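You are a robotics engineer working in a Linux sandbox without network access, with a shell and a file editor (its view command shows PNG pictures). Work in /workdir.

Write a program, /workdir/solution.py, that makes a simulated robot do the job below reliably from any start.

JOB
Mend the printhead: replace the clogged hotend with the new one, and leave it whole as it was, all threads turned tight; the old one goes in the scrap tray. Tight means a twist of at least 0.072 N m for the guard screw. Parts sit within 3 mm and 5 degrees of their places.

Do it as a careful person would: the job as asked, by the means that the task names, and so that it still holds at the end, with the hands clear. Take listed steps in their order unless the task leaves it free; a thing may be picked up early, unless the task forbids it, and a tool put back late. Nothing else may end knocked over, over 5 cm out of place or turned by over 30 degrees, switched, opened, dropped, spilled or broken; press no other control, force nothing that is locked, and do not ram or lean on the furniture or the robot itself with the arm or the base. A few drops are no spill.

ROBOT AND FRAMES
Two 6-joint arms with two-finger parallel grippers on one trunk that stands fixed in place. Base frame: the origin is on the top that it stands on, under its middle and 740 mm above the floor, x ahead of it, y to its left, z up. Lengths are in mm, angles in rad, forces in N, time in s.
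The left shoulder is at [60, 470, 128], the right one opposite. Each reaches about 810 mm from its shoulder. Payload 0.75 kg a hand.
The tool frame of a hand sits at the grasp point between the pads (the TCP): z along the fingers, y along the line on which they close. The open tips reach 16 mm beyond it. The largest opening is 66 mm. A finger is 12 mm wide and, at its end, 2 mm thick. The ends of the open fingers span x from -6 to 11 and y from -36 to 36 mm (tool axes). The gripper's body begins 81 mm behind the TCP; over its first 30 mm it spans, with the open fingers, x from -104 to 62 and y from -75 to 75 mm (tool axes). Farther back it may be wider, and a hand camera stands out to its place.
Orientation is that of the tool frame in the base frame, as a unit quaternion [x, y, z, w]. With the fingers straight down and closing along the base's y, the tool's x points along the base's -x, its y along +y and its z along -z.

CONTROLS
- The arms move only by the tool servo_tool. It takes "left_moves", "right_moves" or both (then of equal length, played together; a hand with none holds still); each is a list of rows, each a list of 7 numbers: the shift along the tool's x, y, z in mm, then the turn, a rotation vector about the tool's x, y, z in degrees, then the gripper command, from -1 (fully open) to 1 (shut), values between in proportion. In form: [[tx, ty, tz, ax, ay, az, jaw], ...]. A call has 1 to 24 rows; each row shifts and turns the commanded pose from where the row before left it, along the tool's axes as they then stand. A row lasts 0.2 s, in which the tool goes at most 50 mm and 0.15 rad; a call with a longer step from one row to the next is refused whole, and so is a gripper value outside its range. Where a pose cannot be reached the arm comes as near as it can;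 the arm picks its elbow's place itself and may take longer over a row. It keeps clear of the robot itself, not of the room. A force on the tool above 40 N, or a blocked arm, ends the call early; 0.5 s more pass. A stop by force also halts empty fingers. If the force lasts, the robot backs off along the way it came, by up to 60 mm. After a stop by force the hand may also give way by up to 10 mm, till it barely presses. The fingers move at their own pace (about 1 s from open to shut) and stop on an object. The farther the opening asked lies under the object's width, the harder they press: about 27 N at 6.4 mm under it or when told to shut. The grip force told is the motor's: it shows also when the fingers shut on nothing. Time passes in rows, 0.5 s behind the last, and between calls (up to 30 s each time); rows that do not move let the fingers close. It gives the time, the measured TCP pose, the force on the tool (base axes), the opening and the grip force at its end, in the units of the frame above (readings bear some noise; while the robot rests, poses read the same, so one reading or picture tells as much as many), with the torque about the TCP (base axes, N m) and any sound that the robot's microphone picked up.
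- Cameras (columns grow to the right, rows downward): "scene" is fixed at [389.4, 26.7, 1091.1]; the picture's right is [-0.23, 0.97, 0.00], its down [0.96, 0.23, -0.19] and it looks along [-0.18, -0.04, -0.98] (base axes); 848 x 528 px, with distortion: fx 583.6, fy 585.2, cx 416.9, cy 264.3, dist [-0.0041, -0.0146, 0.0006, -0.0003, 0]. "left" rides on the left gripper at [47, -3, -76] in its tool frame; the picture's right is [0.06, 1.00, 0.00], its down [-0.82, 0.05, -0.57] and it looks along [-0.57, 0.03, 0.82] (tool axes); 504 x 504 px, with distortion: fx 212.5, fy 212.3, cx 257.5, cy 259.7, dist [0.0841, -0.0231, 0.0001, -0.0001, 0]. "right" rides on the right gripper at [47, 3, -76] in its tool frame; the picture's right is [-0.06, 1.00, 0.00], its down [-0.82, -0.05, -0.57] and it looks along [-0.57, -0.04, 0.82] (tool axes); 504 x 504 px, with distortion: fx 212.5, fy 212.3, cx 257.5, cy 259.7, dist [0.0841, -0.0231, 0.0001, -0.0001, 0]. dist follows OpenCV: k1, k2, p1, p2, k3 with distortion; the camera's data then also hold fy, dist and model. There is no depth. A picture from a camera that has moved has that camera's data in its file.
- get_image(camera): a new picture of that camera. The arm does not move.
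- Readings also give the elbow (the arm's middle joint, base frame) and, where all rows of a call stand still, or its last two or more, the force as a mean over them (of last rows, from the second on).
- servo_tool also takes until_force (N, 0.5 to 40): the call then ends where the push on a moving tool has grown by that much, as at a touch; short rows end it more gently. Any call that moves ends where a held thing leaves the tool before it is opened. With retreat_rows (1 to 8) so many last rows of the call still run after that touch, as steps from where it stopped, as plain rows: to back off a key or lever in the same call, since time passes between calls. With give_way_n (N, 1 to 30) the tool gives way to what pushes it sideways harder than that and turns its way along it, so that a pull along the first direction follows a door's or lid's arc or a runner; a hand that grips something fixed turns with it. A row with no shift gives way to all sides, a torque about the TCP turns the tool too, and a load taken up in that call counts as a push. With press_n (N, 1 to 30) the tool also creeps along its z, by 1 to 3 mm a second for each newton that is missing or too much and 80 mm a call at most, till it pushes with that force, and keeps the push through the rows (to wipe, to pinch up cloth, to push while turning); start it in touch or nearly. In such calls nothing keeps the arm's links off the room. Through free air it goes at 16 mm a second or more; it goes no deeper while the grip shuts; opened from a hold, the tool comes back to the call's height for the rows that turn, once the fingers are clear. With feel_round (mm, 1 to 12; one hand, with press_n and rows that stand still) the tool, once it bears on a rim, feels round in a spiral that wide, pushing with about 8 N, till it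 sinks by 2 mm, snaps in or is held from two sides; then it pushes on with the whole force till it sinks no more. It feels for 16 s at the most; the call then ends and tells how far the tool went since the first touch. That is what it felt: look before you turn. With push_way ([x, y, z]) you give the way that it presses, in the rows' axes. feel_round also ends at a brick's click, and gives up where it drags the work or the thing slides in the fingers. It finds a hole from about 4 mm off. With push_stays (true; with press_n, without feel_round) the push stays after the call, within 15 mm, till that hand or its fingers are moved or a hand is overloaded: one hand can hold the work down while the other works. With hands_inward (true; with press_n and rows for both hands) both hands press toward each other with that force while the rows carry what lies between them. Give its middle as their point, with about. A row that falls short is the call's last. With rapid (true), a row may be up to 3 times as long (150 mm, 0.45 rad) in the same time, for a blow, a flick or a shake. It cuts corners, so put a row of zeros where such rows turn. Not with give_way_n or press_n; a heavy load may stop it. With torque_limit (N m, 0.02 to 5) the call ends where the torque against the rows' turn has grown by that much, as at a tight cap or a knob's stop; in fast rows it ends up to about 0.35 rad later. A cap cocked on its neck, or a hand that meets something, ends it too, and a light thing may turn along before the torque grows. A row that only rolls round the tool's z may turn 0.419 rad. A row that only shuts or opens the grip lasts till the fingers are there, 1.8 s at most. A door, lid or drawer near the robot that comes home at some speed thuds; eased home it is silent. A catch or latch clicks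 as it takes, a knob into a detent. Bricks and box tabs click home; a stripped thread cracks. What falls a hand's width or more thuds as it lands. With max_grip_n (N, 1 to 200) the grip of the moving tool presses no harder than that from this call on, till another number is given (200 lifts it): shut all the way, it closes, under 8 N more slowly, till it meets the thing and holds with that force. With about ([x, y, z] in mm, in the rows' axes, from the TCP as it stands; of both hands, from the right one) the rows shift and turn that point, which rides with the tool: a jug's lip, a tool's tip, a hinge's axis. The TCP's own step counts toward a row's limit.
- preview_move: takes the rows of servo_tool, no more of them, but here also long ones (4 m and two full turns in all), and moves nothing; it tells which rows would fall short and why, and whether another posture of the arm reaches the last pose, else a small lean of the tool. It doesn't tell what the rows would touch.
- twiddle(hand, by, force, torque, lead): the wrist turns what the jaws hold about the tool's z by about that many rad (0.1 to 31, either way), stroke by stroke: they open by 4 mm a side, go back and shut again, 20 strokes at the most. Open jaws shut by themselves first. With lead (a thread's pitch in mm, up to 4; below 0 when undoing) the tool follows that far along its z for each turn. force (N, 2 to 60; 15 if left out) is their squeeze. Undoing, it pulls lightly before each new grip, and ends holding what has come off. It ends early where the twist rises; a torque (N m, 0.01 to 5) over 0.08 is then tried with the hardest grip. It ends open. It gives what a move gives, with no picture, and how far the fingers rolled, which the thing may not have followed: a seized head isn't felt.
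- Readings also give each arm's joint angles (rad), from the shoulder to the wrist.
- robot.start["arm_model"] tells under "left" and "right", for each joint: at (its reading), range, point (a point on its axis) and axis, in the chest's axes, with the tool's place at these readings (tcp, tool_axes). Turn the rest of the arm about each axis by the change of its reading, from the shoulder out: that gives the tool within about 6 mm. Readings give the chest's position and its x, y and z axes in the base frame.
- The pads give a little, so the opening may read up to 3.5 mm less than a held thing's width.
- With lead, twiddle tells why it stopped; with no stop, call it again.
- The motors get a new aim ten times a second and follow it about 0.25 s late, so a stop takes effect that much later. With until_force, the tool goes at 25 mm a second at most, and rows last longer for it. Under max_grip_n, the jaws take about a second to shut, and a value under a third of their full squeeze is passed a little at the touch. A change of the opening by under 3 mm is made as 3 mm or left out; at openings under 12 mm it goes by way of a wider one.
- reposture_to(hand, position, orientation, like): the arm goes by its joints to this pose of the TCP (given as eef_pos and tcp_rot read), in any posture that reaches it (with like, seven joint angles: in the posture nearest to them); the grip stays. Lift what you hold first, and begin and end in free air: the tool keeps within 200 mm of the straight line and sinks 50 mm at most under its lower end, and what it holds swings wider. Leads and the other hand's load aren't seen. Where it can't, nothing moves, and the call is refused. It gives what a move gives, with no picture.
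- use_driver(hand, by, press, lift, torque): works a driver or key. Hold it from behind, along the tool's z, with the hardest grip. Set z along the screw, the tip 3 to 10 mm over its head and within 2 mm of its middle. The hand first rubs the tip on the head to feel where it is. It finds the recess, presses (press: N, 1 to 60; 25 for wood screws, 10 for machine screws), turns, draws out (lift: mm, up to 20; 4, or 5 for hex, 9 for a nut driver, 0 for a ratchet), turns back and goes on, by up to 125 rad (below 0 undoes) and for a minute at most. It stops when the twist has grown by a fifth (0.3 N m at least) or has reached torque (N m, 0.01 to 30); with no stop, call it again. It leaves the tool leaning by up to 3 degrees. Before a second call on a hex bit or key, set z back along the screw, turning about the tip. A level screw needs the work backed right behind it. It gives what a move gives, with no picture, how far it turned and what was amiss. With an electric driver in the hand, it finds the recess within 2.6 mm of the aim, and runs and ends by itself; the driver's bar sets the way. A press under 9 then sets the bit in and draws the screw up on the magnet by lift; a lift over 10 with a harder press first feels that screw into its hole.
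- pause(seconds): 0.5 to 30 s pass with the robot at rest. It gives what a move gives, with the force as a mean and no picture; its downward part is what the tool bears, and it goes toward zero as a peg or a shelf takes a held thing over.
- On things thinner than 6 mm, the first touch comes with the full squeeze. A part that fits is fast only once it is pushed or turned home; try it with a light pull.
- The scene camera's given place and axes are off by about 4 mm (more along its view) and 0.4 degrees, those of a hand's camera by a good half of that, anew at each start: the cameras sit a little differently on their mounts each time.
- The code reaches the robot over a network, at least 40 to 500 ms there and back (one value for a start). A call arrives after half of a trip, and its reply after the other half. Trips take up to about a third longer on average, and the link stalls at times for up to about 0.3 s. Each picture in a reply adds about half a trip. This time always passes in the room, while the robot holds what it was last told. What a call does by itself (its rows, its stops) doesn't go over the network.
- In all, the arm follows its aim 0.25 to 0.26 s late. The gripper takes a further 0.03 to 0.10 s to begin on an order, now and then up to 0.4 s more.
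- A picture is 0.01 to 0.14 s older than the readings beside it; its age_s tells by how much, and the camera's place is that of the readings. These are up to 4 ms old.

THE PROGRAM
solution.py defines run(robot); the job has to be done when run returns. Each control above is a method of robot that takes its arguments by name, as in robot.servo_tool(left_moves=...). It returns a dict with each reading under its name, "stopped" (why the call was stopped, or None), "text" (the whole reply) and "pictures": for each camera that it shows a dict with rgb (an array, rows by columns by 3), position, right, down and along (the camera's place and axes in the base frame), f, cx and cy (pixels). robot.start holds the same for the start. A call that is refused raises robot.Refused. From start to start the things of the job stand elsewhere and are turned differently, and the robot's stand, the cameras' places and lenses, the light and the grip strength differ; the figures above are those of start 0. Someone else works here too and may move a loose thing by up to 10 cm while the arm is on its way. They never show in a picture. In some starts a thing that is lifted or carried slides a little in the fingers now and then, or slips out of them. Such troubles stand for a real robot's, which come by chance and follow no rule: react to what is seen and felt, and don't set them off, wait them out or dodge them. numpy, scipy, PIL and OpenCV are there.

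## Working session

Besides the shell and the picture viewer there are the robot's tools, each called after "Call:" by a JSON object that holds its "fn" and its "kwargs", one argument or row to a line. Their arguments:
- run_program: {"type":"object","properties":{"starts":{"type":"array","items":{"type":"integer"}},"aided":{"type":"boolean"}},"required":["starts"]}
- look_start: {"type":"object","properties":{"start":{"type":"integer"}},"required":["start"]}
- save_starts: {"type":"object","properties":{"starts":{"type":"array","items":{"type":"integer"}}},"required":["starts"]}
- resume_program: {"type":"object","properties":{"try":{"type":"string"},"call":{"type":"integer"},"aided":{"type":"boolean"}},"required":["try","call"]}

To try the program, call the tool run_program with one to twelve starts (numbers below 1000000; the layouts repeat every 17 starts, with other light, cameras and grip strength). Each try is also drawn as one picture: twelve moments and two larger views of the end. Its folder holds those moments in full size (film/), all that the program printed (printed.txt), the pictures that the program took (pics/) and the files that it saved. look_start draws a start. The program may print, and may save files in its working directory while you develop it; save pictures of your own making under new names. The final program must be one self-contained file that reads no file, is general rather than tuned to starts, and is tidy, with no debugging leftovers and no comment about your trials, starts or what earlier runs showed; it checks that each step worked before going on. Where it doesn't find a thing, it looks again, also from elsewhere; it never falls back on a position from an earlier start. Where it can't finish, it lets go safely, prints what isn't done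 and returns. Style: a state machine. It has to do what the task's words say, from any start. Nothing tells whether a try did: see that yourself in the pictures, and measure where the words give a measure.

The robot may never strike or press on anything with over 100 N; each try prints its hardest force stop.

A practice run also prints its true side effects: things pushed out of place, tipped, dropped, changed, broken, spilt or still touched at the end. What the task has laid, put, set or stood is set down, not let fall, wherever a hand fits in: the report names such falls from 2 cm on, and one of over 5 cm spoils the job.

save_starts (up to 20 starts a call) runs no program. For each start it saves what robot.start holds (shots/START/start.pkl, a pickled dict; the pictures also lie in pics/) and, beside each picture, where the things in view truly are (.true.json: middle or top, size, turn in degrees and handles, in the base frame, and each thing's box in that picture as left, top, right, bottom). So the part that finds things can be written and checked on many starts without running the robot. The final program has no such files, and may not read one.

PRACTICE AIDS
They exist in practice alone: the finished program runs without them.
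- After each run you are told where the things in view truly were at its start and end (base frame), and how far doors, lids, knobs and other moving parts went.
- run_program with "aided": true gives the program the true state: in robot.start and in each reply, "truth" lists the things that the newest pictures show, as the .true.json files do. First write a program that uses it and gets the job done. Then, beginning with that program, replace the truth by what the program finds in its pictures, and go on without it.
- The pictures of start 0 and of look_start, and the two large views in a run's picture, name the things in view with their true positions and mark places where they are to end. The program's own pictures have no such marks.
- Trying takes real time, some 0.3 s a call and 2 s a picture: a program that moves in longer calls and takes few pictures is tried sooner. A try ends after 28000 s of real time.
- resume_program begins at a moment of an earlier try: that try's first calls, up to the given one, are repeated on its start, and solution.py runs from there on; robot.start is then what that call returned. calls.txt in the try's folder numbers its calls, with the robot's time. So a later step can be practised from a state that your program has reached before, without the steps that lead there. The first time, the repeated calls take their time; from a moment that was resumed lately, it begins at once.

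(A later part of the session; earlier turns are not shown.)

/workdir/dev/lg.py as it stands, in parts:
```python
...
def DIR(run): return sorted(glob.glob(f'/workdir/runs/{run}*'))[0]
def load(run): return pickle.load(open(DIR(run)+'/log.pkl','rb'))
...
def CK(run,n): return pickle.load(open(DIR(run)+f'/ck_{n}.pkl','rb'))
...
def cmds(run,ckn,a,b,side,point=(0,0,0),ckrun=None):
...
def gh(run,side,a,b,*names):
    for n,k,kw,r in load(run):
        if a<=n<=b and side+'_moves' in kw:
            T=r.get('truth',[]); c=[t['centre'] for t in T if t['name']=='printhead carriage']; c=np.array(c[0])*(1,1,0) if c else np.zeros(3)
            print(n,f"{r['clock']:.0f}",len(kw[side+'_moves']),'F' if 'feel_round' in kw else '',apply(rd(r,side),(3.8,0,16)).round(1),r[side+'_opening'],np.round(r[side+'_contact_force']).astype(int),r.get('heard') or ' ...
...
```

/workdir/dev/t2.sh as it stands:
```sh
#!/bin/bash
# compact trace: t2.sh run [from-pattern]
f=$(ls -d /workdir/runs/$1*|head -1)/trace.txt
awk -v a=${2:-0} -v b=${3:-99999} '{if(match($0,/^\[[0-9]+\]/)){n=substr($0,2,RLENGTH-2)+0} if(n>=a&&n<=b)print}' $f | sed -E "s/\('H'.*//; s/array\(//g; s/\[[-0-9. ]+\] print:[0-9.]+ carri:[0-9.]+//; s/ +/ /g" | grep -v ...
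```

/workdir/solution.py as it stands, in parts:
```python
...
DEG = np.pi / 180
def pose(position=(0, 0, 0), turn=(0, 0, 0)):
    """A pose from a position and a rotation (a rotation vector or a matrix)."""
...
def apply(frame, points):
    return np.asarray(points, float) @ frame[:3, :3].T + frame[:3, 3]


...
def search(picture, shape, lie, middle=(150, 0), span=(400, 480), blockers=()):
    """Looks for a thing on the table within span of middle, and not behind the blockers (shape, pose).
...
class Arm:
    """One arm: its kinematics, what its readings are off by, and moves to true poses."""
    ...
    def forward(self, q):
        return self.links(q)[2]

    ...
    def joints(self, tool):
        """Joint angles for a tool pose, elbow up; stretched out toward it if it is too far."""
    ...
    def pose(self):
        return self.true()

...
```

```bash
cd /workdir && python3 -c "
import sys; sys.path.insert(0,'dev')
from lg import *
import glob
print(sorted(int(f.split('_')[-1][:-4]) for f in glob.glob(DIR('086_start43')+'/ck_*')))
cmds('086_start43',451,468,485,'left',(3.8,0,16))
d=CK('086_start43',451); print(d['arms'][0]['lag'].round(4))
d=CK('086_start43',503); print(d['arms'][0]['lag'].round(4))
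"; cat src/30_shapes.py | sed -n 60,135p
```

```text
[0, 12, 48, 137, 161, 202, 232, 265, 299, 337, 379, 414, 449, 451, 492, 503, 515, 526, 547, 558, 570, 581, 592, 603, 615, 626, 639, 650, 661, 685]
468 3 tip [135.1  72.1  68.2] q [1379  258 1719   14 1169 -225] c-q [  8 -30   1  -4  -3  11] dq [ 53  -7  38  -2 -32  56] [  3. -11.  -0.]
471 3 tip [158.7  71.1  67.1] q [1325  276 1696   12 1171 -278] c-q [ -3  -9 -17  -4   3   1] dq [-54  18 -23  -2   2 -53] [-4. 10. -2.]
472 4 tip [160.3  70.7  63.1] q [1323  284 1702    7 1159 -269] c-q [ -6  -9   0   0  -4 -10] dq [ -2   8   6  -5 -12   9] [-1. -1.  3.]
475 4 tip [160.5  69.4  60.1] q [1321  291 1700   10 1152 -274] c-q [-4 -9  0 -5  0 -3] dq [-2  7 -2  3 -7 -5] [-0. -1.  3.]
476 4 tip [161.1  70.4  60.7] q [1323  290 1700    5 1155 -272] c-q [-7 -9  1  0 -2 -7] dq [ 2 -1  0 -5  3  2] [ 0. -2.  4.]
477 4 tip [161.3  70.5  60.8] q [1321  290 1700    7 1157 -274] c-q [-4 -8 -1 -2 -4 -4] dq [-2  0  0  2  2 -2] [-1. -1.  3.]
478 4 tip [160.9  69.7  60.8] q [1321  290 1700   10 1154 -278] c-q [-4 -7 -2 -5 -1  0] dq [ 0  0  0  3 -3 -4] [-1. -2.  3.]
481 1 tip [161.   71.3  57.3] q [1321  298 1700    9 1159 -278] c-q [  2 -12 -11   0  -3   7] dq [ 0  8  0 -1  5  0] [-2.  7.  0.]
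484 6 tip [161.5  69.4  63.3] q [1321  283 1698    9 1155 -272] c-q [  2 -29  -9   0   1   1] dq [  0 -15  -2   0  -4   6] [ 1. -4. -4.]
485 2 tip [161.3  69.2  67.2] q [1321  283 1688    9 1173 -272] c-q [  1 -32 -13  -1  -3   3] dq [  0   0 -10   0  18   0] [ 0.  0. -6.]
[[ 0.    0.  ]
 [-0.02  0.01]
 [-0.01  0.01]
 [-0.    0.  ]
 [-0.    0.  ]
 [ 0.    0.01]]
[[ 0.    0.01]
 [ 0.    0.01]
 [-0.01  0.01]
 [-0.    0.  ]
 [ 0.    0.  ]
 [ 0.    0.01]]
def hotend_shape(clogged, wide=10.2, high=11.15):
    """The new hotend has a blue sock on its block; the clogged one is dark, with orange plastic round its nozzle."""
    def hotend_edges(eye):
        rim = circle(0, 23, 8, 22)
        rim = rim[(((eye[1:] - rim[:, :2]) * rim[:, 2:]).sum(1) > 0) == (eye[0] < 0)]
        radial = np.c_[np.zeros(len(rim)), rim[:, 2:]]
        block = silhouette((-57.6, -44.4, -wide, wide, 22.85 - high, 22.85 + high), 2.8, eye, DARK if clogged else BLUE, 1.7)
        return [block[np.abs(block[:, 7]) < 0.5] if clogged else block,
                cylinder((-39, 0, 23), (-18, 0, 23), 11, eye, DARK if clogged else PALE, 4),
                cylinder((-8.5, 0, 23), (-5, 0, 23), 6, eye, ANY, 1.5),
                edges(np.c_[np.full(len(rim), -0.6), rim[:, :2]], unit(radial + X), np.cross(radial, X), ANY)]

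    boxes = [(-57, -46, -9, 9, 13, 33), (-42, -15, -8, 8, 13, 34), (-15, 0, -5, 5, 17, 30), (-65, -58, -4, 4, 19, 27)]
    body = [((x, y, 23), STEEL, 0.22) for x, y in ((-34, 0), (-22, 5), (-22, -5), (-12, 0), (-5, 0))]
    if clogged:
        return Shape(hotend_edges, boxes, (-29, 0, 28), DARK, 3.0, body + [((-60, 0, 26), ORANGE, 0.15)])
    return Shape(hotend_edges, boxes, (-51.5, 0, 28), PURE_BLUE, 3.0, body + [((-51, 0, 26), PURE_BLUE, 0.55)] * 3)


def screw_edges(eye):
    return [outline(circle(0, 0, 4.05, 20), HEAD_TOP - 1.3, HEAD_TOP - 1.3, eye, STEEL)]


def driver_edges(eye):
    """The electric driver: its frame lies at the bit's tip, z up its axis, x along its way bar."""
    rows = [silhouette((-20.6, 20.6, -20.3, 20.3, 111.7, 219.4), 4.7, eye, GREEN),
            cylinder((0, 0, 8), (0, 0, 76), 3.1, eye, ANY), cylinder((0, 0, 93), (0, 0, 96), 14.4, eye, DARK, 1.5)]
    if abs(eye[1]) > 45:
        pad = rectangle(-12.85, 12.85, 126, 189.5, 4)
        outward = np.c_[pad[:, 2], np.zeros(len(pad)), pad[:, 3]]
        points = np.c_[pad[:, 0], np.full(len(pad), np.sign(eye[1]) * 21.5), pad[:, 1]]
        rows.append(edges(points, outward, np.cross(outward, Y), (0.3, -1.0, 0.2)))
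    return rows


def bar_shape(red_side, red_out):
    """The driver's way bar, with its red end toward the given side of x. With that end out, it drives screws in."""
    def bar_edges(eye):
        ends = ((red_side, 30 if red_out else 20, RED), (-red_side, 20 if red_out else 30, GREEN))
        return [silhouette((*sorted((side * 12, side * length)), -5, 5, 98, 106), 0.5, eye, colour, 1.5) for side, length, colour in ends]

    return Shape(bar_edges, [(-14, 14, -12, 12, 90, 111)], (0, 0, 102))


def block_edges(eye):
    """The tool block: its frame lies under the electric driver's hole, y toward the hand screwdriver."""
    ring = rectangle(-35, 35, -52.5, 137.5, 8)
    return [cylinder((0, 83.5, 128), (0, 83.5, 184), 15, eye, YELLOW, 4),
            outline(ring, 70, 70, eye, (0.8, 0.8, 0.4)), outline(ring, 0, None, eye, DARK),
            outline(circle(0, 0, 5.1, 14), 70, 70, eye, DARK)]


def tray_edges(eye):
    return [outline(rectangle(-64, 64, -54, 54, 6), 0, 26, eye, CRIMSON)]


def leaflet_edges(eye):
    """The leaflet: its frame lies at the middle of its page's foot, x toward its back."""
    ring = rectangle(0, 297, -210, 210, 12)
    page = np.array([(0.451, 0, 0.892), Y])
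    in_front = unit(eye) @ np.cross(*page) > 0.2
    return [edges(ring[:, :2] @ page, ring[:, 2:] @ page, ring[:, :1:-1] @ page, WHITE)] if in_front else []


NEST = Shape(nest_edges, [(-79, 79, -65, 65, 0, 3), (-66, 66, -42, 42, 0, 10)])
CARRIAGE = Shape(carriage_edges, [(19, 64, -22, 22, 12, 41), (1, 20, -19, 19, 12, 33), (32, 50, -28, -21, 12, 36),
                                  (-13, -1, 24, 36, 12, 32), (-13, -1, -36, -24, 12, 32),
                                  (-11, -3, 26, 34, 32, 53), (-11, -3, -34, -26, 32, 53)])
GUARD = Shape(guard_edges, [(-52, 0, -38, 38, 54, 57)], (-26, 0, 57), YELLOW)
DUCT = Shape(duct_edges, DUCT_BOXES, (-26, 0, 42), GREEN, 4.0,
             [(point, colour, least) for point in grid((-44, -30, -18), (-32, 32), [41.5])
              for colour, least in ((NOT_RED, 0.5), (NOT_BLUE, 0.1))], hollow=44)
FAN_HUB = Shape(hub_edges, [(-49, -9, -20, 20, 44, 53)], (-29, 0, 53))
FAN = Shape(fan_edges, [FAN_BOX], (-29, 0, 49), DARK, 3.0,
            [(point, DARK, 0.4) for point in grid((-45, -13), (-16, 16), [49])], hollow=21)
CLAMP = Shape(clamp_edges, [(-14, 0, -37, 37, 32, 39.5)], (-7, 0, 40), RED, 3.0)
```

```bash
cd /workdir && cat > dev/dips.py <<'E'
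import sys,re; sys.path.insert(0,'/workdir/dev')
from lg import *
import os
rows=[]
for d in sorted(glob.glob('/workdir/runs/0[78]*')):
    run=os.path.basename(d)
    if not os.path.exists(d+'/log.pkl') or not os.path.exists(d+'/trace.txt'): continue
    tr=open(d+'/trace.txt').read()
    m=re.search(r'\[(\d+)\] t=\d+ > land_guard',tr)
    if not m or 'def dip' not in open(d+'/solution.py').read(): continue
    a=int(m.group(1)); m2=re.search(r'=== tighten call (\d+)',tr); b=int(m2.group(1)) if m2 else 9999
    L=load(run)
    if L[0][0]>3: continue
    st=pickle.load(open(d+'/start.pkl','rb'))
    class R: start=st
    arms={s:Arm(R,s) for s in('left','right')}
    c={s:arms[s].command for s in arms}; ql={}; pl={}; nrows={}
    for n,k,kw,r in L:
        if k=='reposture_to' and 'left_eef_pos' in r:
            c[kw['hand']]=pose(kw['position'],Rotation.from_quat(kw['orientation']).as_matrix())
        for s in arms:
            mv=kw.get(s+'_moves')
            if mv and s+'_eef_pos' in r:
                c0=c[s]
                for x in mv: c[s]=c[s]@pose(x[:3],np.array(x[3:6])*DEG)
                q=np.delete(r[s+'_joint angles'],2); A=arms[s]
                p=apply(A.forward(q),(3.8,0,16))
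                if a<=n<=b and len(mv)==1 and s in ql and r[s+'_opening']<55 and 'feel_round' not in kw:
                    dc=(A.joints(c[s])-A.joints(c0))*1000
                    if 1<dc[1]<30 and nrows.get(s) in(4,1):
                        print(run,n,s[0],nrows[s],'dc',dc.round().astype(int),'dq',((q-ql[s])*1000).round().astype(int),'c-q',((A.joints(c0)-ql[s])*1000).round().astype(int),'->',((A.joints(c[s])-q)*1000).round().astype(int),'dp',(p-pl[s]).round(1))
                ql[s]=q; pl[s]=p; nrows[s]=len(mv)
E
python3 dev/dips.py 2>&1 | sed -E 's/ +/ /g' > /tmp/dips.txt; wc -l /tmp/dips.txt; grep " [lr] 4 " /tmp/dips.txt | tail -45
```

```text
180 /tmp/dips.txt
079_start17 517 r 4 dc [ -7 4 -10 -3 3 -7] dq [0 7 2 0 2 0] c-q [ 4 -3 1 3 0 5] -> [ -3 -6 -11 -1 0 -2] dp [-0.4 -1.6 -2.6]
079_start19 547 l 4 dc [ 4 3 -8 4 3 9] dq [-2 2 0 0 6 0] c-q [ -5 -13 -1 -1 3 -3] -> [ 1 -12 -10 3 1 6] dp [ 0.4 1.6 -0.8]
079_start19 574 l 4 dc [ 5 3 -8 4 3 8] dq [0 3 0 2 1 0] c-q [-4 -7 -3 1 -2 -6] -> [ 0 -7 -11 3 0 2] dp [-0.5 0.3 -1.2]
079_start23 568 l 4 dc [ 5 3 -9 3 1 5] dq [ 0 2 0 -2 -5 0] c-q [ -6 -10 -1 -6 -2 0] -> [ -1 -9 -10 0 5 5] dp [ 0.5 -0.9 -0.8]
079_start24 634 l 4 dc [ 4 3 -6 3 4 6] dq [ 0 7 0 0 -1 0] c-q [ -3 -3 1 -3 -11 -6] -> [ 2 -7 -5 -1 -6 1] dp [-0.1 0.2 -2.9]
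079_start24 655 l 4 dc [ 4 3 -6 3 3 6] dq [ 0 7 1 0 -2 0] c-q [-3 -2 -2 -1 -5 -4] -> [ 1 -6 -9 2 0 2] dp [-0.1 0.4 -3.2]
079_start25 596 l 4 dc [ 6 3 -9 3 1 7] dq [ 0 5 2 0 -2 -1] c-q [ -7 -12 7 1 -5 -9] -> [ -1 -14 -4 4 -1 0] dp [-0.1 0.6 -2.3]
080_start18 650 l 4 dc [ 4 3 -10 2 2 6] dq [ 0 5 -2 -2 0 0] c-q [-6 -5 -4 -2 0 -8] -> [ -2 -7 -12 2 3 -2] dp [ 0.4 -0.3 -1.3]
080_start22 666 l 4 dc [ 6 3 -8 3 3 8] dq [ 0 3 2 -2 0 0] c-q [ -6 -14 8 -2 -9 -4] -> [ 0 -14 -2 3 -7 5] dp [ 0.1 1. -1.8]
080_start29 581 l 4 dc [ 5 3 -9 4 3 6] dq [0 7 1 0 0 7] c-q [-3 -7 -2 -2 0 3] -> [ 2 -11 -12 2 2 2] dp [-0.2 0.8 -2.8]
080_start30 499 l 4 dc [ 7 3 -8 4 1 7] dq [ 0 5 3 -2 4 0] c-q [-3 -8 -2 -7 -1 1] -> [ 3 -10 -12 -1 -3 8] dp [-0.2 2.2 -2.9]
080_start31 512 l 4 dc [ 5 3 -11 2 3 3] dq [0 7 0 0 5 0] c-q [-5 -2 -4 0 -2 -5] -> [ -1 -7 -15 2 -3 -2] dp [-0.4 1.5 -2.9]
080_start32 524 l 4 dc [ 6 3 -9 2 2 5] dq [-2 9 2 0 2 0] c-q [-6 -5 0 -3 -3 0] -> [ 2 -11 -11 -1 -4 5] dp [ 0.4 1.9 -4.3]
080_start33 489 l 4 dc [ 5 3 -9 2 3 6] dq [0 6 0 0 3 0] c-q [-4 -7 3 -4 -6 -3] -> [ 1 -10 -6 -2 -6 2] dp [-0.1 1. -2.1]
080_start44 571 l 4 dc [ 4 3 -10 3 3 6] dq [ 0 4 0 2 -4 -2] c-q [ -3 -10 3 -1 -8 -7] -> [ 1 -11 -6 -1 0 2] dp [-0.2 -0.7 -1.7]
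080_start44 597 l 4 dc [ 4 3 -8 2 3 7] dq [0 7 2 0 2 0] c-q [ -5 -7 1 -1 -6 -10] -> [ -1 -12 -9 1 -5 -3] dp [-0.4 1.5 -3.5]
080_start44 637 l 4 dc [ 4 3 -8 2 3 7] dq [0 1 1 0 2 0] c-q [ 0 -8 -2 -6 -1 3] -> [ 4 -6 -11 -3 -1 10] dp [-0.2 0.8 -0.7]
080_start44 669 l 4 dc [ 4 3 -7 2 2 7] dq [0 3 4 0 1 0] c-q [-1 -6 -4 -4 1 1] -> [ 3 -6 -15 -2 2 8] dp [-0.4 1.7 -2.3]
080_start44 698 l 4 dc [ 4 3 -7 2 2 7] dq [0 2 1 0 0 0] c-q [-3 -8 -2 -3 -2 -1] -> [ 2 -7 -10 -1 0 6] dp [-0.1 0.5 -1.1]
080_start44 720 l 4 dc [ 4 3 -8 2 3 7] dq [ 0 5 1 1 -2 0] c-q [-4 -6 -4 -1 0 -6] -> [ 0 -8 -13 0 5 1] dp [-0.2 0.2 -2.3]
080_start44 746 l 4 dc [ 4 3 -7 2 2 6] dq [-1 6 1 -1 3 0] c-q [-4 -6 -2 -2 1 -5] -> [ 1 -9 -11 1 0 1] dp [ 0.3 1.5 -2.8]
080_start44 777 l 4 dc [ 3 3 -7 2 2 5] dq [-2 5 2 0 0 0] c-q [-5 -7 -5 -1 2 3] -> [ 0 -9 -14 2 4 8] dp [ 0.6 1.2 -2.6]
080_start44 818 l 4 dc [ 3 3 -6 2 2 6] dq [0 4 2 0 2 0] c-q [-2 -4 -7 -4 4 4] -> [ 1 -5 -15 -2 4 11] dp [-0.3 1.3 -2.2]
080_start44 845 l 4 dc [ 4 3 -7 2 1 6] dq [ 0 5 0 -2 2 0] c-q [-2 -3 -9 -7 4 5] -> [ 1 -6 -17 -2 3 10] dp [ 0.2 0.8 -2.1]
080_start44 876 l 4 dc [ 3 3 -7 2 2 5] dq [0 7 0 0 0 0] c-q [ -3 0 -14 -4 8 -3] -> [ 1 -4 -21 -2 10 3] dp [-0.1 0.5 -2.9]
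080_start44 904 l 4 dc [ 3 3 -6 2 2 4] dq [0 3 0 0 0 0] c-q [ -4 -2 -12 -2 10 -2] -> [ -1 -2 -18 0 12 2] dp [-0. 0.2 -1.2]
080_start44 926 l 4 dc [ 3 3 -6 2 2 4] dq [0 4 2 0 3 0] c-q [ -3 -1 -14 -5 8 -2] -> [ 0 -2 -22 -2 7 2] dp [-0.4 1.5 -2.2]
080_start44 955 l 4 dc [ 3 3 -7 2 2 4] dq [ 0 5 3 1 0 -2] c-q [ -6 1 -14 0 7 -3] -> [ -3 -1 -23 2 10 2] dp [-0.5 1.3 -2.9]
080_start44 977 l 4 dc [ 3 3 -7 2 2 4] dq [-1 5 2 0 2 0] c-q [ -4 -2 -13 -2 10 1] -> [ 0 -5 -21 0 10 4] dp [ 0. 1.5 -2.6]
080_start44 1002 l 4 dc [ 3 3 -7 3 2 4] dq [0 7 0 0 0 0] c-q [ 0 -1 -14 -6 12 7] -> [ 3 -6 -21 -3 15 11] dp [-0.1 0.5 -2.9]
080_start44 1051 l 4 dc [ 3 3 -8 3 3 4] dq [0 4 2 0 0 0] c-q [ -2 -2 -10 -7 8 3] -> [ 1 -3 -19 -4 11 7] dp [-0.2 0.9 -2.2]
080_start44 1086 l 4 dc [ 3 3 -8 3 2 5] dq [0 7 0 0 3 0] c-q [ 0 -2 -14 -5 13 9] -> [ 3 -6 -22 -2 13 14] dp [-0.3 1.1 -2.9]
080_start44 1119 l 4 dc [ 3 3 -7 3 2 5] dq [ 0 3 0 0 3 -1] c-q [ 0 -4 -9 -6 6 7] -> [ 3 -4 -16 -3 6 13] dp [-0.2 0.8 -1.3]
086_start35 645 l 4 dc [ 4 3 -9 3 1 4] dq [0 7 0 0 0 0] c-q [-4 -3 -3 1 0 -2] -> [ 0 -7 -12 4 1 3] dp [-0.1 0.5 -2.5]
086_start36 772 l 4 dc [ 4 3 -9 4 3 6] dq [0 4 0 0 2 0] c-q [-3 -9 2 -5 -5 -4] -> [ 1 -10 -7 -1 -4 2] dp [-0.2 0.7 -1.7]
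086_start38 496 l 4 dc [ 6 4 -8 2 3 7] dq [-1 7 0 0 0 0] c-q [-5 -1 -2 -2 -2 -2] -> [ 2 -4 -11 0 1 6] dp [ 0.3 0.5 -2.2]
086_start40 793 l 4 dc [ 5 3 -9 2 2 5] dq [ 0 5 1 0 7 -2] c-q [-8 -6 -3 -2 0 -2] -> [ -2 -8 -13 0 -5 5] dp [-0.2 2.2 -2.4]
086_start40 846 l 4 dc [ 6 3 -8 2 2 5] dq [ 0 4 2 -4 -3 1] c-q [-6 -8 5 -1 -9 -1] -> [-1 -9 -5 5 -4 3] dp [ 0.7 0.4 -2.2]
086_start40 883 l 4 dc [ 6 3 -9 2 2 6] dq [0 2 0 0 5 0] c-q [-12 -4 -3 1 0 -6] -> [ -6 -3 -12 3 -3 0] dp [-0.1 1.2 -0.9]
086_start41 570 l 4 dc [ 4 3 -8 3 3 5] dq [ 0 5 2 2 -2 0] c-q [ -5 -6 1 -1 -10 -1] -> [ 0 -8 -9 0 -5 5] dp [-0.5 0.4 -2.6]
086_start42 898 l 4 dc [ 6 3 -10 3 3 7] dq [ 0 7 0 -2 2 0] c-q [ -4 -13 10 -4 -6 -4] -> [ 2 -17 0 1 -5 3] dp [ 0.3 0.9 -2.4]
086_start43 481 l 4 dc [ 6 3 -9 3 3 7] dq [ 0 8 0 -1 5 0] c-q [-4 -7 -2 -5 -1 0] -> [ 2 -12 -11 0 -3 7] dp [-0.2 1.6 -3.3]
```

```bash
cd /workdir && grep " [lr] 1 " /tmp/dips.txt | grep -v start44 | sed -E 's/c-q.*dp/dp/' | tail -40; python3 - <<'E'
import re,numpy as np
for k in('4','1'):
    R=[]
    for l in open('/tmp/dips.txt'):
        w=l.split()
        if len(w)>4 and w[3]==k:
            dp=np.array(l[l.rindex('[')+1:l.rindex(']')].split(),float); dq=np.array(re.search(r'dq \[(.*?)\]',l).group(1).split(),float)
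            dc=np.array(re.search(r'dc \[(.*?)\]',l).group(1).split(),float)
            if dc[1]<6: R.append(np.r_[dp*(1,1 if w[2]=='l' else -1,1),dq])
    R=np.array(R); print(k,len(R),R.mean(0).round(2),R.std(0).round(2))
E
```

```text
080_start31 513 l 1 dc [0 3 0 0 0 0] dq [0 1 0 0 0 0] dp [-0. 0.1 -0.4]
080_start31 516 l 1 dc [0 3 0 0 0 0] dq [ 0 4 -1 -2 -2 0] dp [ 0.5 -0.4 -1.4]
080_start31 517 l 1 dc [0 2 0 0 0 0] dq [ 0 0 0 0 -1 0] dp [ 0. -0.2 -0. ]
080_start31 518 l 1 dc [0 2 0 0 0 0] dq [0 3 0 2 1 0] dp [-0.5 0.3 -1.2]
080_start33 490 l 1 dc [0 3 0 0 0 0] dq [0 0 0 0 0 0] dp [0. 0. 0.]
080_start33 491 l 1 dc [0 3 0 0 0 0] dq [ 0 3 0 0 -7 0] dp [ 0.2 -1.3 -1.1]
080_start33 494 l 1 dc [0 2 0 0 0 0] dq [0 0 0 0 0 0] dp [0. 0. 0.]
080_start33 495 l 1 dc [0 2 0 0 0 0] dq [ 1 7 0 -5 4 1] dp [ 0.4 1.4 -2.5]
080_start33 524 l 1 dc [0 3 0 0 0 0] dq [0 9 0 0 7 0] dp [-0.3 2.1 -3.3]
086_start35 646 l 1 dc [0 3 0 0 0 0] dq [0 3 0 0 4 0] dp [-0.1 1.1 -1.1]
086_start35 649 l 1 dc [0 3 0 0 0 0] dq [ 0 2 -2 0 -4 0] dp [ 0.2 -1.4 -0.2]
086_start35 650 l 1 dc [0 3 0 0 0 0] dq [0 5 0 1 4 0] dp [-0.3 1.2 -1.8]
086_start36 773 l 1 dc [0 3 0 0 0 0] dq [0 1 0 0 0 0] dp [-0. 0.1 -0.4]
086_start36 774 l 1 dc [0 2 0 0 0 0] dq [ 0 0 0 0 -3 0] dp [ 0.2 -0.6 -0. ]
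086_start36 775 l 1 dc [0 2 0 0 0 0] dq [ 0 0 0 0 -4 0] dp [ 0.2 -0.8 -0. ]
086_start36 776 l 1 dc [0 2 0 0 0 0] dq [0 0 2 0 0 0] dp [-0.2 0.7 -0.5]
086_start36 779 l 1 dc [0 3 0 0 0 0] dq [0 7 0 0 0 0] dp [-0.1 0.5 -2.9]
086_start38 497 l 1 dc [0 4 0 0 0 0] dq [0 2 0 0 0 0] dp [ 0. 0.1 -0.6]
086_start38 498 l 1 dc [0 4 0 0 0 0] dq [ 0 5 0 0 2 -2] dp [ 0. 0.8 -1.6]
086_start38 501 l 1 dc [0 4 0 0 0 0] dq [0 5 0 2 0 0] dp [-0.3 0.4 -1.6]
086_start40 794 l 1 dc [0 2 0 0 0 0] dq [-1 0 -1 0 0 0] dp [ 0.4 -0.3 0.3]
086_start40 795 l 1 dc [0 2 0 0 0 0] dq [ 0 2 0 0 -3 0] dp [ 0. -0.5 -0.8]
086_start40 796 l 1 dc [0 2 0 0 0 0] dq [ 0 0 0 0 -2 0] dp [ 0. -0.4 0. ]
086_start40 797 l 1 dc [0 1 0 0 0 0] dq [ 0 0 0 0 -2 0] dp [ 0. -0.4 0. ]
086_start40 800 l 1 dc [0 3 0 0 0 0] dq [0 2 0 0 2 0] dp [-0.1 0.6 -0.8]
086_start40 801 l 1 dc [0 2 0 0 0 0] dq [ 0 3 -2 0 -2 0] dp [ 0.1 -0.9 -0.7]
086_start40 847 l 1 dc [0 3 0 0 0 0] dq [ 0 0 0 0 -2 0] dp [ 0. -0.4 0. ]
086_start40 848 l 1 dc [0 3 0 0 0 0] dq [ 0 0 0 0 -2 0] dp [ 0. -0.4 0. ]
086_start40 849 l 1 dc [0 3 0 0 0 0] dq [ 0 3 0 0 -3 0] dp [ 0. -0.4 -1.2]
086_start40 852 l 1 dc [0 3 0 0 0 0] dq [ 0 6 1 5 1 -1] dp [-1. 0.9 -2.8]
086_start40 884 l 1 dc [0 3 0 0 0 0] dq [-2 2 0 0 -2 0] dp [ 0.8 -0.2 -0.8]
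086_start40 885 l 1 dc [0 3 0 0 0 0] dq [0 7 0 0 0 0] dp [-0. 0.5 -2.9]
086_start41 571 l 1 dc [0 3 0 0 0 0] dq [ 0 2 0 0 -1 0] dp [ 0. -0.1 -0.8]
086_start41 572 l 1 dc [0 2 0 0 0 0] dq [ 0 0 -2 0 0 0] dp [ 0.2 -0.7 0.5]
086_start41 573 l 1 dc [0 1 0 0 0 0] dq [0 0 0 0 0 0] dp [0. 0. 0.]
086_start41 574 l 1 dc [0 2 0 0 0 0] dq [ 0 2 0 0 -4 0] dp [ 0.2 -0.7 -0.9]
086_start41 577 l 1 dc [0 2 0 0 0 0] dq [ 0 7 0 -2 5 0] dp [-0.1 1.6 -2.8]
086_start42 899 l 1 dc [0 3 0 0 0 0] dq [ 0 0 0 2 -4 0] dp [-0.3 -0.9 -0.1]
086_start42 900 l 1 dc [0 3 0 0 0 0] dq [0 4 0 0 0 0] dp [-0. 0.3 -1.4]
086_start42 903 l 1 dc [0 3 0 0 0 0] dq [ 0 3 0 0 -2 1] dp [ 0. -0.2 -1.1]
4 42 [-0.07  0.89 -2.25 -0.21  5.02  0.93 -0.24  1.1   0.  ] [0.31 0.68 0.8  0.56 1.91 1.16 1.13 2.56 1.23]
1 138 [-0.   -0.01 -0.8   0.01  2.12 -0.13  0.01 -0.53  0.02] [0.26 0.68 0.88 0.42 2.19 0.67 1.04 2.77 0.71]
```

```bash
cd /workdir && cat runs/086_start39/printed.txt; dev/t2.sh 086_start39 0 9999 140 | grep "===\|##" | sed -n 6,40p
```

```text
Trouble: the fan duct has slipped from the fingers
Trouble: the clogged hotend is not where it was
Trouble: the small fan does not find its seat
Trouble: the small fan does not find its seat
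Trouble: the small fan does not find its seat
Trouble: the small fan does not find its seat
Trouble: the small fan does not find its seat
Trouble: the small fan does not sit right
stopped
t 2282.4 calls 1251
=== stow_driver call 162 t=226
=== guard_off call 186 t=259
=== duct_off call 222 t=302
[240] ## Trouble: the fan duct has slipped from the fingers
=== recover call 240 t=327
=== duct_off call 250 t=336
=== clamp_off call 250 t=336
=== old_out call 289 t=403
=== scrap call 312 t=428
[325] ## Trouble: the clogged hotend is not where it was
=== recover call 325 t=452
=== scrap call 336 t=465
=== new_in call 365 t=522
=== clamp_on call 444 t=616
=== duct_on call 480 t=674
=== fan_on call 602 t=892
[711] ## Trouble: the small fan does not find its seat
=== recover call 711 t=1135
=== fan_on call 722 t=1145
[819] ## Trouble: the small fan does not find its seat
=== recover call 819 t=1377
=== fan_on call 830 t=1387
[930] ## Trouble: the small fan does not find its seat
=== recover call 930 t=1624
=== fan_on call 941 t=1635
[1039] ## Trouble: the small fan does not find its seat
=== recover call 1039 t=1874
=== fan_on call 1050 t=1885
[1145] ## Trouble: the small fan does not find its seat
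=== recover call 1145 t=2103
=== fan_on call 1156 t=2114
[1178] ## Trouble: the small fan does not sit right
=== recover call 1178 t=2156
=== fan_on call 1189 t=2167
[1251] ## stopped
```

```bash
cd /workdir && dev/t2.sh 086_start39 560 640 190; python3 -c "
import sys; sys.path.insert(0,'dev')
from lg import *
gh('086_start39','left',580,602,'duct','clamp')
gh('086_start39','right',580,602,'duct','clamp')
"; sed -n 1,58p src/30_shapes.py
```

```text
[563] obs l - duct:0.97 est[126.4 -72.6 19. ] true[117. -77. 19.] y-63.1/-64.0 t0.7/0 
[566] obs l - duct:0.96 est[126.6 -72.6 19.1] true[117. -77. 19.] y-63.2/-64.0 t0.6/0 
[576] obs l - duct:0.98 est[126.6 -73.1 47.3] true[117. -78. 47.] y-62.4/-63.0 t0.7/0 
[579] obs l hoten:0.00 clamp:0.38 duct:0.82 est[166. 75. 91.3] true[159. 70. 91.] y-88.9/-90.0 t0.2/0 
[579] t=846 > land fan duct
[582] obs l hoten:0.00 clamp:0.38 duct:0.92 est[165. 75.2 54. ] true[158. 70. 54.] y-88.7/-90.0 t0.8/1 
[586] t=855 > lower fan duct
[588] !! None stopped in row 2 (left hand): it sank and bears again, or is held from two sides; the commanded pose is now the measured one
[591] obs l hoten:0.38 clamp:0.38 duct:0.87 est[169.6 77.7 37.7] true[163. 72. 38.] y-90.1/-91.0 t9.2/10 
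[592] !! None stopped in row 2 (left hand): it sank and bears again, or is held from two sides; the commanded pose is now the measured one
[595] obs l hoten:0.50 clamp:0.25 duct:0.90 est[168.9 78.3 36.8] true[163. 73. 37.] y-89.9/-91.0 t10.9/11 
 -> lower 8.153276299374042
[595] t=885 > let_go left fan duct carriage
[598] t=889 > check_seated fan duct
[600] obs l hoten:0.58 clamp:0.13 duct:0.74 est[170.7 75.7 27.7] true[164. 72. 35.] y-90.2/-90.0 t3.2/12 
[602] obs l hoten:0.55 clamp:0.07 duct:0.71 est[170.8 75.7 28. ] true[164. 72. 35.] y-90.3/-90.0 t2.7/12 
=== fan_on call 602 t=892
[602] t=892 > install small fan
[602] t=892 > fetch left small fan 
[602] t=892 > take left small fan 0
[605] obs l hoten:0.00 clamp:0.00 duct:0.00 fan:0.91 est[216.3 209.9 4.8] true[212. 203. 5.] y-178.2/-180.0 t0.4/0 
[608] obs l - fan:0.89 est[216.2 209.8 4.8] true[212. 203. 5.] y-178.3/-180.0 t0.4/0 
[617] obs l hoten:0.00 clamp:0.00 duct:0.00 fan:0.80 est[216.3 210.4 38.7] true[213. 204. 39.] y-178.3/-179.0 t0.9/0 
[620] obs l hoten:0.00 clamp:0.17 duct:0.21 fan:0.72 est[163. 76.6 76. ] true[157. 71. 76.] y-88.9/-90.0 t0.9/1 
[620] t=916 > land small fan
[623] obs l hoten:0.00 clamp:0.05 duct:0.88 fan:0.40 est[162.4 76.9 59.1] true[156. 72. 59.] y-89.1/-90.0 t0.4/1 
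[623] obs l hoten:0.00 clamp:0.05 duct:0.85 fan:0.48 est[161.8 79.9 63.5] true[156. 72. 59.] y-86.1/-90.0 t10.4/1 
[625] t=922 > lower small fan
[630] obs l hoten:0.67 clamp:0.00 duct:0.71 fan:0.57 est[166.3 76.1 50.4] true[160. 69. 49.] y-89.0/-90.0 t0.7/0 
[630] obs l hoten:0.82 clamp:0.00 duct:0.78 fan:0.76 est[166.1 76.8 52.4] true[160. 69. 49.] y-88.8/-90.0 t4.7/0 
 -> lower 3.637493066216237
[633] obs l hoten:0.77 clamp:0.00 duct:0.76 fan:0.84 est[166.1 76.8 53.7] true[160. 69. 51.] y-88.5/-90.0 t1.0/4 
[637] t=950 > lower small fan
580 848 5  [150.7  70.3  73.9] 44.5 [ 0 -1  4]   -8 1 35 y-90 t0| -29 -1 55 y-90 t1| 
583 851 4  [153.   70.9  64.2] 44.5 [ 0 -1  4]   -8 1 35 y-90 t0| -27 1 45 y-90 t0| 
584 852 4  [153.9  70.5  65.3] 44.5 [-1 -2  4]   -8 1 35 y-90 t0| -26 0 46 y-90 t0| 
585 854 4  [152.4  71.7  65.7] 44.5 [ 0 -1  3]   -8 1 35 y-90 t0| -28 2 47 y-90 t0| 
586 855 4  [154.2  71.7  64.6] 44.5 [ 0 -1  4]   -8 1 35 y-90 t0| -26 1 45 y-90 t0| 
587 856 2  [154.8  71.3  61.9] 44.5 [ 0 -1 10]   -8 1 35 y-90 t0| -25 1 43 y-90 t0| 
588 866 2 F [155.7  69.6  56.3] 44.5 [-1  2 -1]  : it sank and bears  -7 0 35 y-90 t0| -25 2 38 y-91 t10| 
592 883 2 F [155.3  69.6  55.7] 44.5 [-1  4 -2]  : it sank and bears  -7 1 35 y-90 t0| -25 3 37 y-91 t11| 
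596 886 1  [155.2  69.5  55.8] 44.5 [-2  7 -4]   -7 1 35 y-90 t0| -25 3 37 y-91 t11| 
597 888 2  [154.8  69.4  55.9] 54.4 [0 1 0]   -7 1 35 y-90 t0| -24 2 35 y-90 t12| 
598 889 4  [153.7  69.   98.5] 54.4 [ 0 -1 -5]   -7 1 35 y-91 t0| -24 2 35 y-90 t12| 


# --------------------------------------------------------------------------- what the things look like
# The printhead's frame lies on the table under the carriage's middle, x from the nozzle to the motor.
# Each part is described where it sits in that frame.

POST_X, POST_Y = -7.0, 30.0
HEAD_TOP, RECESS, THREAD = 61.0, 3.3, 4.0
TIP = 16.0
DUCT_BOXES = [(-52, 0, -38, 38, 39.6, 43.5), (-46, -16, 16, 20, 10, 40), (-46, -16, -20, -16, 10, 40)]
DUCT_RIM, FAN_BOX = (-51.5, -6.5, -22.5, 22.5, 43.5, 47.7), (-49, -9, -20, 20, 44, 54)


def nest_edges(eye):
    return [outline(rectangle(-71.5, 71.5, -47.5, 47.5, 6), 5.7, 12.5, eye, TEAL),
            outline(hole(rectangle(-67.2, 67.2, -43, 43, 8)), None, 12.5, eye, TEAL),
            outline(rectangle(-80, 80, -65.9, 65.9, 10), 0, 3.7, eye, PALE)]


def carriage_edges(eye):
    rows = [outline(circle(41.1, 0, 7.85, 16), 40.9, 40.9, eye, DARK),
            outline(rectangle(-9.8, -3.9, -12.1, 12.1, 2.5, 1.5), 10.8, None, eye, ORANGE)]
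    for side in (1, -1):
        rows += [outline(circle(POST_X, side * 29.9, 2.33, 10), 53.5, 53.5, eye, DARK),
                 cylinder((POST_X, side * 29.9, 15), (POST_X, side * 29.9, 29), 7.05, eye, BRIGHT),
                 outline(rectangle(-9.8, -3.9, *sorted((side * 6.8, side * 12.1)), 1.5, 1.2), None, 27.3, eye, ORANGE)]
    return rows


def post_holes(top, eye, colour):
    return [outline(hole(circle(POST_X, side * POST_Y, 4.25)), None, top, eye, colour) for side in (1, -1)]


def guard_edges(eye):
    return [outline(rectangle(-52, 0, -38, 38, 3.5, 7), 54.3, 57, eye, YELLOW),
            outline(hole(circle(-29, 0, 17.8, 24)), 54.3, 57, eye, YELLOW)]


def duct_edges(eye):
    all_round = joint_silhouette([*DUCT_BOXES, DUCT_RIM], eye, GREEN)
    if unit(eye - (-26, 0, 43))[2] < 0.35:
        return [all_round]
    ring = rectangle(-52.1, 0.1, -38.1, 38.1, 3.5, 6.5)
    beside_rim = (ring[:, 2] < 0) & (np.abs(ring[:, 1]) < 24)
    return [outline(ring[~beside_rim], 39.4, 43.5, eye, GREEN), all_round[all_round[:, 2] < 37], *post_holes(43.5, eye, GREEN)]


def hub_edges(eye):
    return [outline(circle(-29, 0, 6.87, 16), 52.5, 52.5, eye, BRIGHT)] if eye[2] > 60 else []


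def fan_edges(eye):
    return [silhouette(FAN_BOX, 0.3, eye, DARK), *hub_edges(eye)]


def clamp_edges(eye):
    return [outline(rectangle(-14.1, 0.1, -37.7, 37.7, 2.5, 4), 31.3, 39.5, eye, RED)] + post_holes(39.5, eye, RED)
```

```bash
cd /workdir && for r in runs/08[06]_start*; do echo -n "$(basename $r) "; awk '/=== duct_on/{f=1} /=== fan_on|=== guard_on/{f=0} f' $r/trace.txt | grep -B1 -A5 -- "-> lower" | sed -E "s/\('H'.*//; s/array\(//g; s/\[[-0-9. ]+\] print:[0-9.]+ carri:[0-9.]+//; s/ +/ /g" | awk '/obs/{match($0,/duct:[0-9.]+/); s=substr($0,RSTART+5,4); match($0,/est\[[^]]*\]/); e=substr($0,RSTART,RLENGTH); n=split(e,a," "); match($0,/true\[[^]]*\]/); t=substr($0,RSTART,RLENGTH); m=split(t,b," "); printf "(%s z%s/%s %s) ", s,a[n],b[m],$NF} /-> lower/{printf "L%.1f ",$3}'; echo; done | tr -d ']'
```

```text
080_start18 (0.70 z29.3/29. t0.6/0) L-0.2 (0.82 z29.3/29. t0.6/0) (0.76 z/29. t0.5/0) 
080_start20 
080_start21 
080_start22 (0.80 z/29. t0.7/0) L-0.4 (0.79 z29.2/29. t0.4/0) (0.84 z28.7/29. t0.5/0) 
080_start26 
080_start28 
080_start29 (0.75 z29.2/29. t0.3/1) L0.2 (0.84 z/29. t0.2/0) (0.83 z28.7/29. t0.2/0) 
080_start30 (0.70 z29.1/29. t0.8/0) L-0.2 (0.87 z29.1/29. t0.8/0) (0.85 z28.8/29. t0.8/0) 
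080_start31 (0.88 z/30. t1.3/2) L0.8 (0.86 z28.9/29. t0.2/0) (0.86 z28.9/29. t0.2/0) 
080_start32 (0.85 z29.3/29. t0.3/0) L0.3 (0.82 z28.9/29. t0.2/0) (0.81 z28.6/29. t0.4/0) 
080_start33 (0.89 z29.4/29. t0.6/1) L0.0 (0.89 z/29. t1.5/0) (0.84 z28.9/29. t1.1/0) 
080_start44 (0.83 z28.9/29. t0.3/0) L-0.1 (0.84 z/29. t0.9/0) (0.81 z28.9/29. t0.9/0) 
086_start34 (0.90 z/ fan:0.12) L0.2 (0.83 z/ fan:0.12) (0.81 z/ fan:0.19) 
086_start35 (0.80 z29.4/29. t0.6/1) L0.5 (0.79 z29.2/29. t0.3/0) (0.75 z/29. t0.3/0) 
086_start36 (0.86 z29.1/29. t0.1/0) L-0.1 (0.87 z28.9/29. t0.2/0) (0.89 z28.8/29. t0.1/0) 
086_start37 
086_start38 (0.80 z28.9/29. t0.4/1) L-0.1 (0.87 z28.5/29. t0.8/0) (0.83 z28.6/29. t0.8/0) 
086_start39 (0.90 z36.8/37. t10.9/11) L8.2 (0.74 z27.7/35. t3.2/12) (0.71 z/35. t2.7/12) 
086_start40 (0.76 z29.6/29. t0.8/0) L0.4 (0.86 z29.1/29. t0.6/0) (0.82 z/29. t0.4/0) 
086_start41 (0.80 z/29. t0.1/0) L-0.1 (0.84 z28.7/29. t0.2/0) (0.85 z28.7/29. t0.2/0) 
086_start42 (0.77 z29.2/29. t0.3/0) L0.1 (0.84 z/29. t0.3/0) (0.82 z/29. t0.4/0) 
086_start43 (0.75 z29.4/29. t0.6/0) L0.1 (0.79 z/29. t0.3/0) (0.79 z/29. t0.1/0) 
```

```bash
cd /workdir && dev/t2.sh 086_start39 1156 1251 170 | grep -v spot; dev/t2.sh 084 0 9999 170 | awk '/> land small fan/{f=1} f' | head -30
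```

```text
=== fan_on call 1156 t=2114
[1156] t=2114 > install small fan
[1156] t=2114 > fetch left small fan 
[1159] obs l hoten:0.00 clamp:0.20 duct:0.81 fan:0.53 est[165.6 76.8 75.7] true[156. 73. 76.] y-89.2/-97.0 t0.5/5 
[1159] obs l hoten:0.00 clamp:0.20 duct:0.87 fan:0.59 est[166.3 86.2 80.3] true[156. 73. 76.] y-83.5/-97.0 t5.7/5 
[1159] t=2122 > land small fan
[1162] obs l hoten:0.00 clamp:0.50 duct:0.78 fan:0.38 est[162.4 77.2 59.4] true[153. 73. 60.] y-88.9/-97.0 t0.3/4 
[1162] obs l hoten:0.00 clamp:0.50 duct:0.83 fan:0.53 est[162.6 85.9 63.6] true[153. 73. 60.] y-82.3/-97.0 t5.6/4 
[1166] t=2131 > lower small fan
[1168] !! None stopped in row 2 (left hand): it sank and bears again, or is held from two sides; the commanded pose is now the measured one
[1171] obs l - print:0.62 carri:0.57 hoten:0.00 clamp:0.00 duct:0.73 fan:0.48 est[163.7 69.5 57.4] true[154. 56. 55.] y-86.8/-101.0 t2.2/7 
[1171] obs l - print:0.75 carri:0.86 hoten:0.00 clamp:0.00 duct:0.62 fan:0.66 est[171. 80. 50.5] true[154. 56. 55.] y-84.4/-101.0 t17.7/7 
 -> lower 2.994032395311102
[1171] t=2150 > let_go left small fan carriage
[1174] t=2154 > check_seated small fan
[1176] obs l - fan:0.27 est[165.8 75.5 49. ] true[153. 56. 53.] y-89.2/-101.0 t0.0/0 
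[1178] obs l - fan:0.27 est[165.8 75.5 49. ] true[153. 56. 53.] y-89.2/-101.0 t0.0/0 
[1178] ## Trouble: the small fan does not sit right
=== recover call 1178 t=2156
[1182] t=2160 > look_round
=== fan_on call 1189 t=2167
[1189] t=2167 > install small fan
[1189] t=2167 > take left small fan 0
[1192] obs l hoten:0.62 clamp:0.05 duct:0.43 fan:0.46
[1195] obs l hoten:0.60 clamp:0.00 duct:0.48 fan:0.46 est[165. 75.3 50.8] true[153. 56. 53.] y-88.0/-101.0 t0.5/0 
[1201] t=2185 > draw_off small fan
[1205] obs l hoten:0.00 clamp:0.00 duct:0.64 fan:0.22 est[163.6 74.1 59.4] true[156. 53. 62.] y-87.8/-98.0 t0.9/1 
[1208] obs l hoten:0.25 clamp:0.00 duct:0.72 fan:0.21 est[163.8 74.5 70.7] true[156. 53. 73.] y-87.9/-98.0 t0.9/1 
[1208] obs l hoten:0.69 clamp:0.00 duct:0.80 fan:0.70 est[163.1 58.8 73.4] true[156. 53. 73.] y-96.6/-98.0 t1.4/1 
 -> draw_off True
[1208] t=2191 > fetch left small fan 
[1211] obs l hoten:0.50 clamp:0.08 duct:0.74 fan:0.84 est[162.8 74.3 76.4] true[156. 68. 76.] y-88.3/-89.0 t0.3/2 
[1211] t=2194 > land small fan
[1214] obs l hoten:0.36 clamp:0.16 duct:0.93 fan:0.75 est[163.5 74.3 60.5] true[157. 69. 60.] y-88.4/-89.0 t0.4/2 
[1218] t=2202 > lower small fan
[1223] obs l hoten:0.25 clamp:0.13 duct:0.38 fan:0.78 est[166.1 76.7 52.8] true[160. 72. 52.] y-91.5/-90.0 t2.6/5 
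 -> lower 3.2328802316350362
[1226] obs l hoten:0.44 clamp:0.22 duct:0.46 fan:0.76 est[165.2 75. 57.4] true[159. 70. 57.] y-86.9/-87.0 t0.1/3 
[1230] t=2230 > lower small fan
[1235] obs l hoten:0.38 clamp:0.18 duct:0.84 fan:0.62 est[165.5 73.8 52.7] true[159. 69. 52.] y-90.4/-89.0 t2.5/6 
[1235] obs l hoten:0.38 clamp:0.18 duct:0.79 fan:0.73 est[165.9 78.3 58.2] true[159. 69. 52.] y-86.3/-89.0 t3.7/6 
 -> lower 10.7830913000615
[1238] obs l hoten:0.38 clamp:0.12 duct:0.85 fan:0.66 est[166.3 73.6 59.2] true[159. 64. 54.] y-87.9/-91.0 t0.3/8 
[1238] obs l hoten:0.38 clamp:0.12 duct:0.81 fan:0.62 est[166.4 73. 58.5] true[159. 64. 54.] y-87.8/-91.0 t1.1/8 
[1242] t=2258 > lower small fan
[1247] obs l hoten:0.00 clamp:0.26 duct:0.41 fan:0.63 est[165.8 77.7 57.6] true[159. 69. 53.] y-91.0/-95.0 t1.6/6 
[1247] obs l hoten:0.00 clamp:0.28 duct:0.43 fan:0.71 est[167.1 80.6 61.2] true[159. 69. 53.] y-89.0/-95.0 t4.2/6 
 -> lower 8.591988266878587
[1250] obs l hoten:0.12 clamp:0.13 duct:0.68 fan:0.55 est[167.4 79. 59.5] true[160. 67. 54.] y-88.9/-92.0 t2.7/6 
[1250] obs l hoten:0.00 clamp:0.13 duct:0.73 fan:0.48 est[166.6 82.2 63.9] true[160. 67. 54.] y-85.4/-92.0 t10.3/6 
[1251] ## stopped
=== end call 1251 t=2282
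[1251] ## t 2282.4 calls 1251
[805] t=1196 > land small fan
[808] obs l hoten:0.62 clamp:0.00 duct:0.92 fan:0.62 est[152. 69.4 60.1] true[156. 70. 61.] y-89.7/90.0 t0.5/2 
[808] obs l hoten:0.00 clamp:0.00 duct:0.92 fan:0.48 est[151. 74.1 68.6] true[156. 70. 61.] y-85.1/90.0 t10.6/2 
[812] t=1205 > lower small fan
[817] obs l hoten:0.69 clamp:0.00 duct:0.88 fan:0.80 est[155.2 70.5 50.1] true[159. 71. 49.] y-89.0/91.0 t1.8/0 
[821] obs l hoten:0.93 clamp:0.06 duct:0.02 fan:0.84 est[156.3 69.8 51.5] true[160. 69. 49.] y-89.4/90.0 t3.1/0 
 -> lower 2.5803370806106685
[824] obs l hoten:0.71 clamp:0.06 duct:0.53 fan:0.84 est[156. 70.9 52.8] true[160. 69. 51.] y-90.3/90.0 t1.0/2 
[826] t=1251 > lower small fan
[831] obs l hoten:0.79 clamp:0.00 duct:0.56 fan:0.80 est[155.3 70.4 51.9] true[160. 69. 50.] y-89.2/91.0 t1.5/1 
 -> lower 2.9601172927519457
[834] obs l hoten:0.83 clamp:0.05 duct:0.76 fan:0.45 est[155.1 72. 58.7] true[160. 68. 54.] y-89.1/91.0 t1.2/2 
[834] obs l hoten:0.86 clamp:0.05 duct:0.76 fan:0.60 est[155.7 71.1 58.2] true[160. 68. 54.] y-83.2/91.0 t7.4/2 
[838] t=1280 > lower small fan
[843] obs l hoten:0.00 clamp:0.04 duct:0.79 fan:0.68 est[154.8 69.9 57.7] true[159. 67. 54.] y-91.0/85.0 t1.2/9 
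[843] obs l hoten:0.00 clamp:0.08 duct:0.79 fan:0.48 est[155.9 73.2 60.2] true[159. 67. 54.] y-83.6/85.0 t17.0/9 
 -> lower 8.401818616706962
[846] obs l hoten:0.00 clamp:0.12 duct:0.70 fan:0.68 est[156.5 67.8 60.7] true[161. 65. 58.] y-90.6/86.0 t1.0/8 
[846] obs l hoten:0.00 clamp:0.12 duct:0.67 fan:0.44 est[156.8 68.1 61.2] true[161. 65. 58.] y-90.0/86.0 t0.8/8 
[850] t=1309 > lower small fan
[855] obs l hoten:0.00 clamp:0.04 duct:0.61 fan:0.60 est[154.7 73.3 58.4] true[158. 71. 53.] y-93.4/83.0 t0.8/8 
[855] obs l hoten:0.00 clamp:0.08 duct:0.56 fan:0.67 est[154.5 74.7 60.6] true[158. 71. 53.] y-92.2/83.0 t5.8/8 
 -> lower 8.559970672407836
[858] obs l hoten:0.00 clamp:0.20 duct:0.73 fan:0.70 est[155. 69.5 56.9] true[159. 67. 53.] y-91.2/87.0 t1.4/8 
[862] t=1337 > lower small fan
[867] obs l hoten:0.00 clamp:0.04 duct:0.80 fan:0.65 est[155.1 72.1 57.7] true[159. 69. 53.] y-92.3/85.0 t0.9/7 
[867] obs l hoten:0.00 clamp:0.04 duct:0.83 fan:0.68 est[155.4 73.2 59.1] true[159. 69. 53.] y-89.4/85.0 t2.8/7 
 -> lower 8.291495270821713
[870] obs l hoten:0.00 clamp:0.00 duct:0.47 fan:0.57 est[155.1 72.7 60.2] true[159. 67. 53.] y-90.4/87.0 t1.3/8 
[870] obs l hoten:0.00 clamp:0.00 duct:0.55 fan:0.62 est[155.7 73.3 61.6] true[159. 67. 53.] y-87.3/87.0 t8.1/8 
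```

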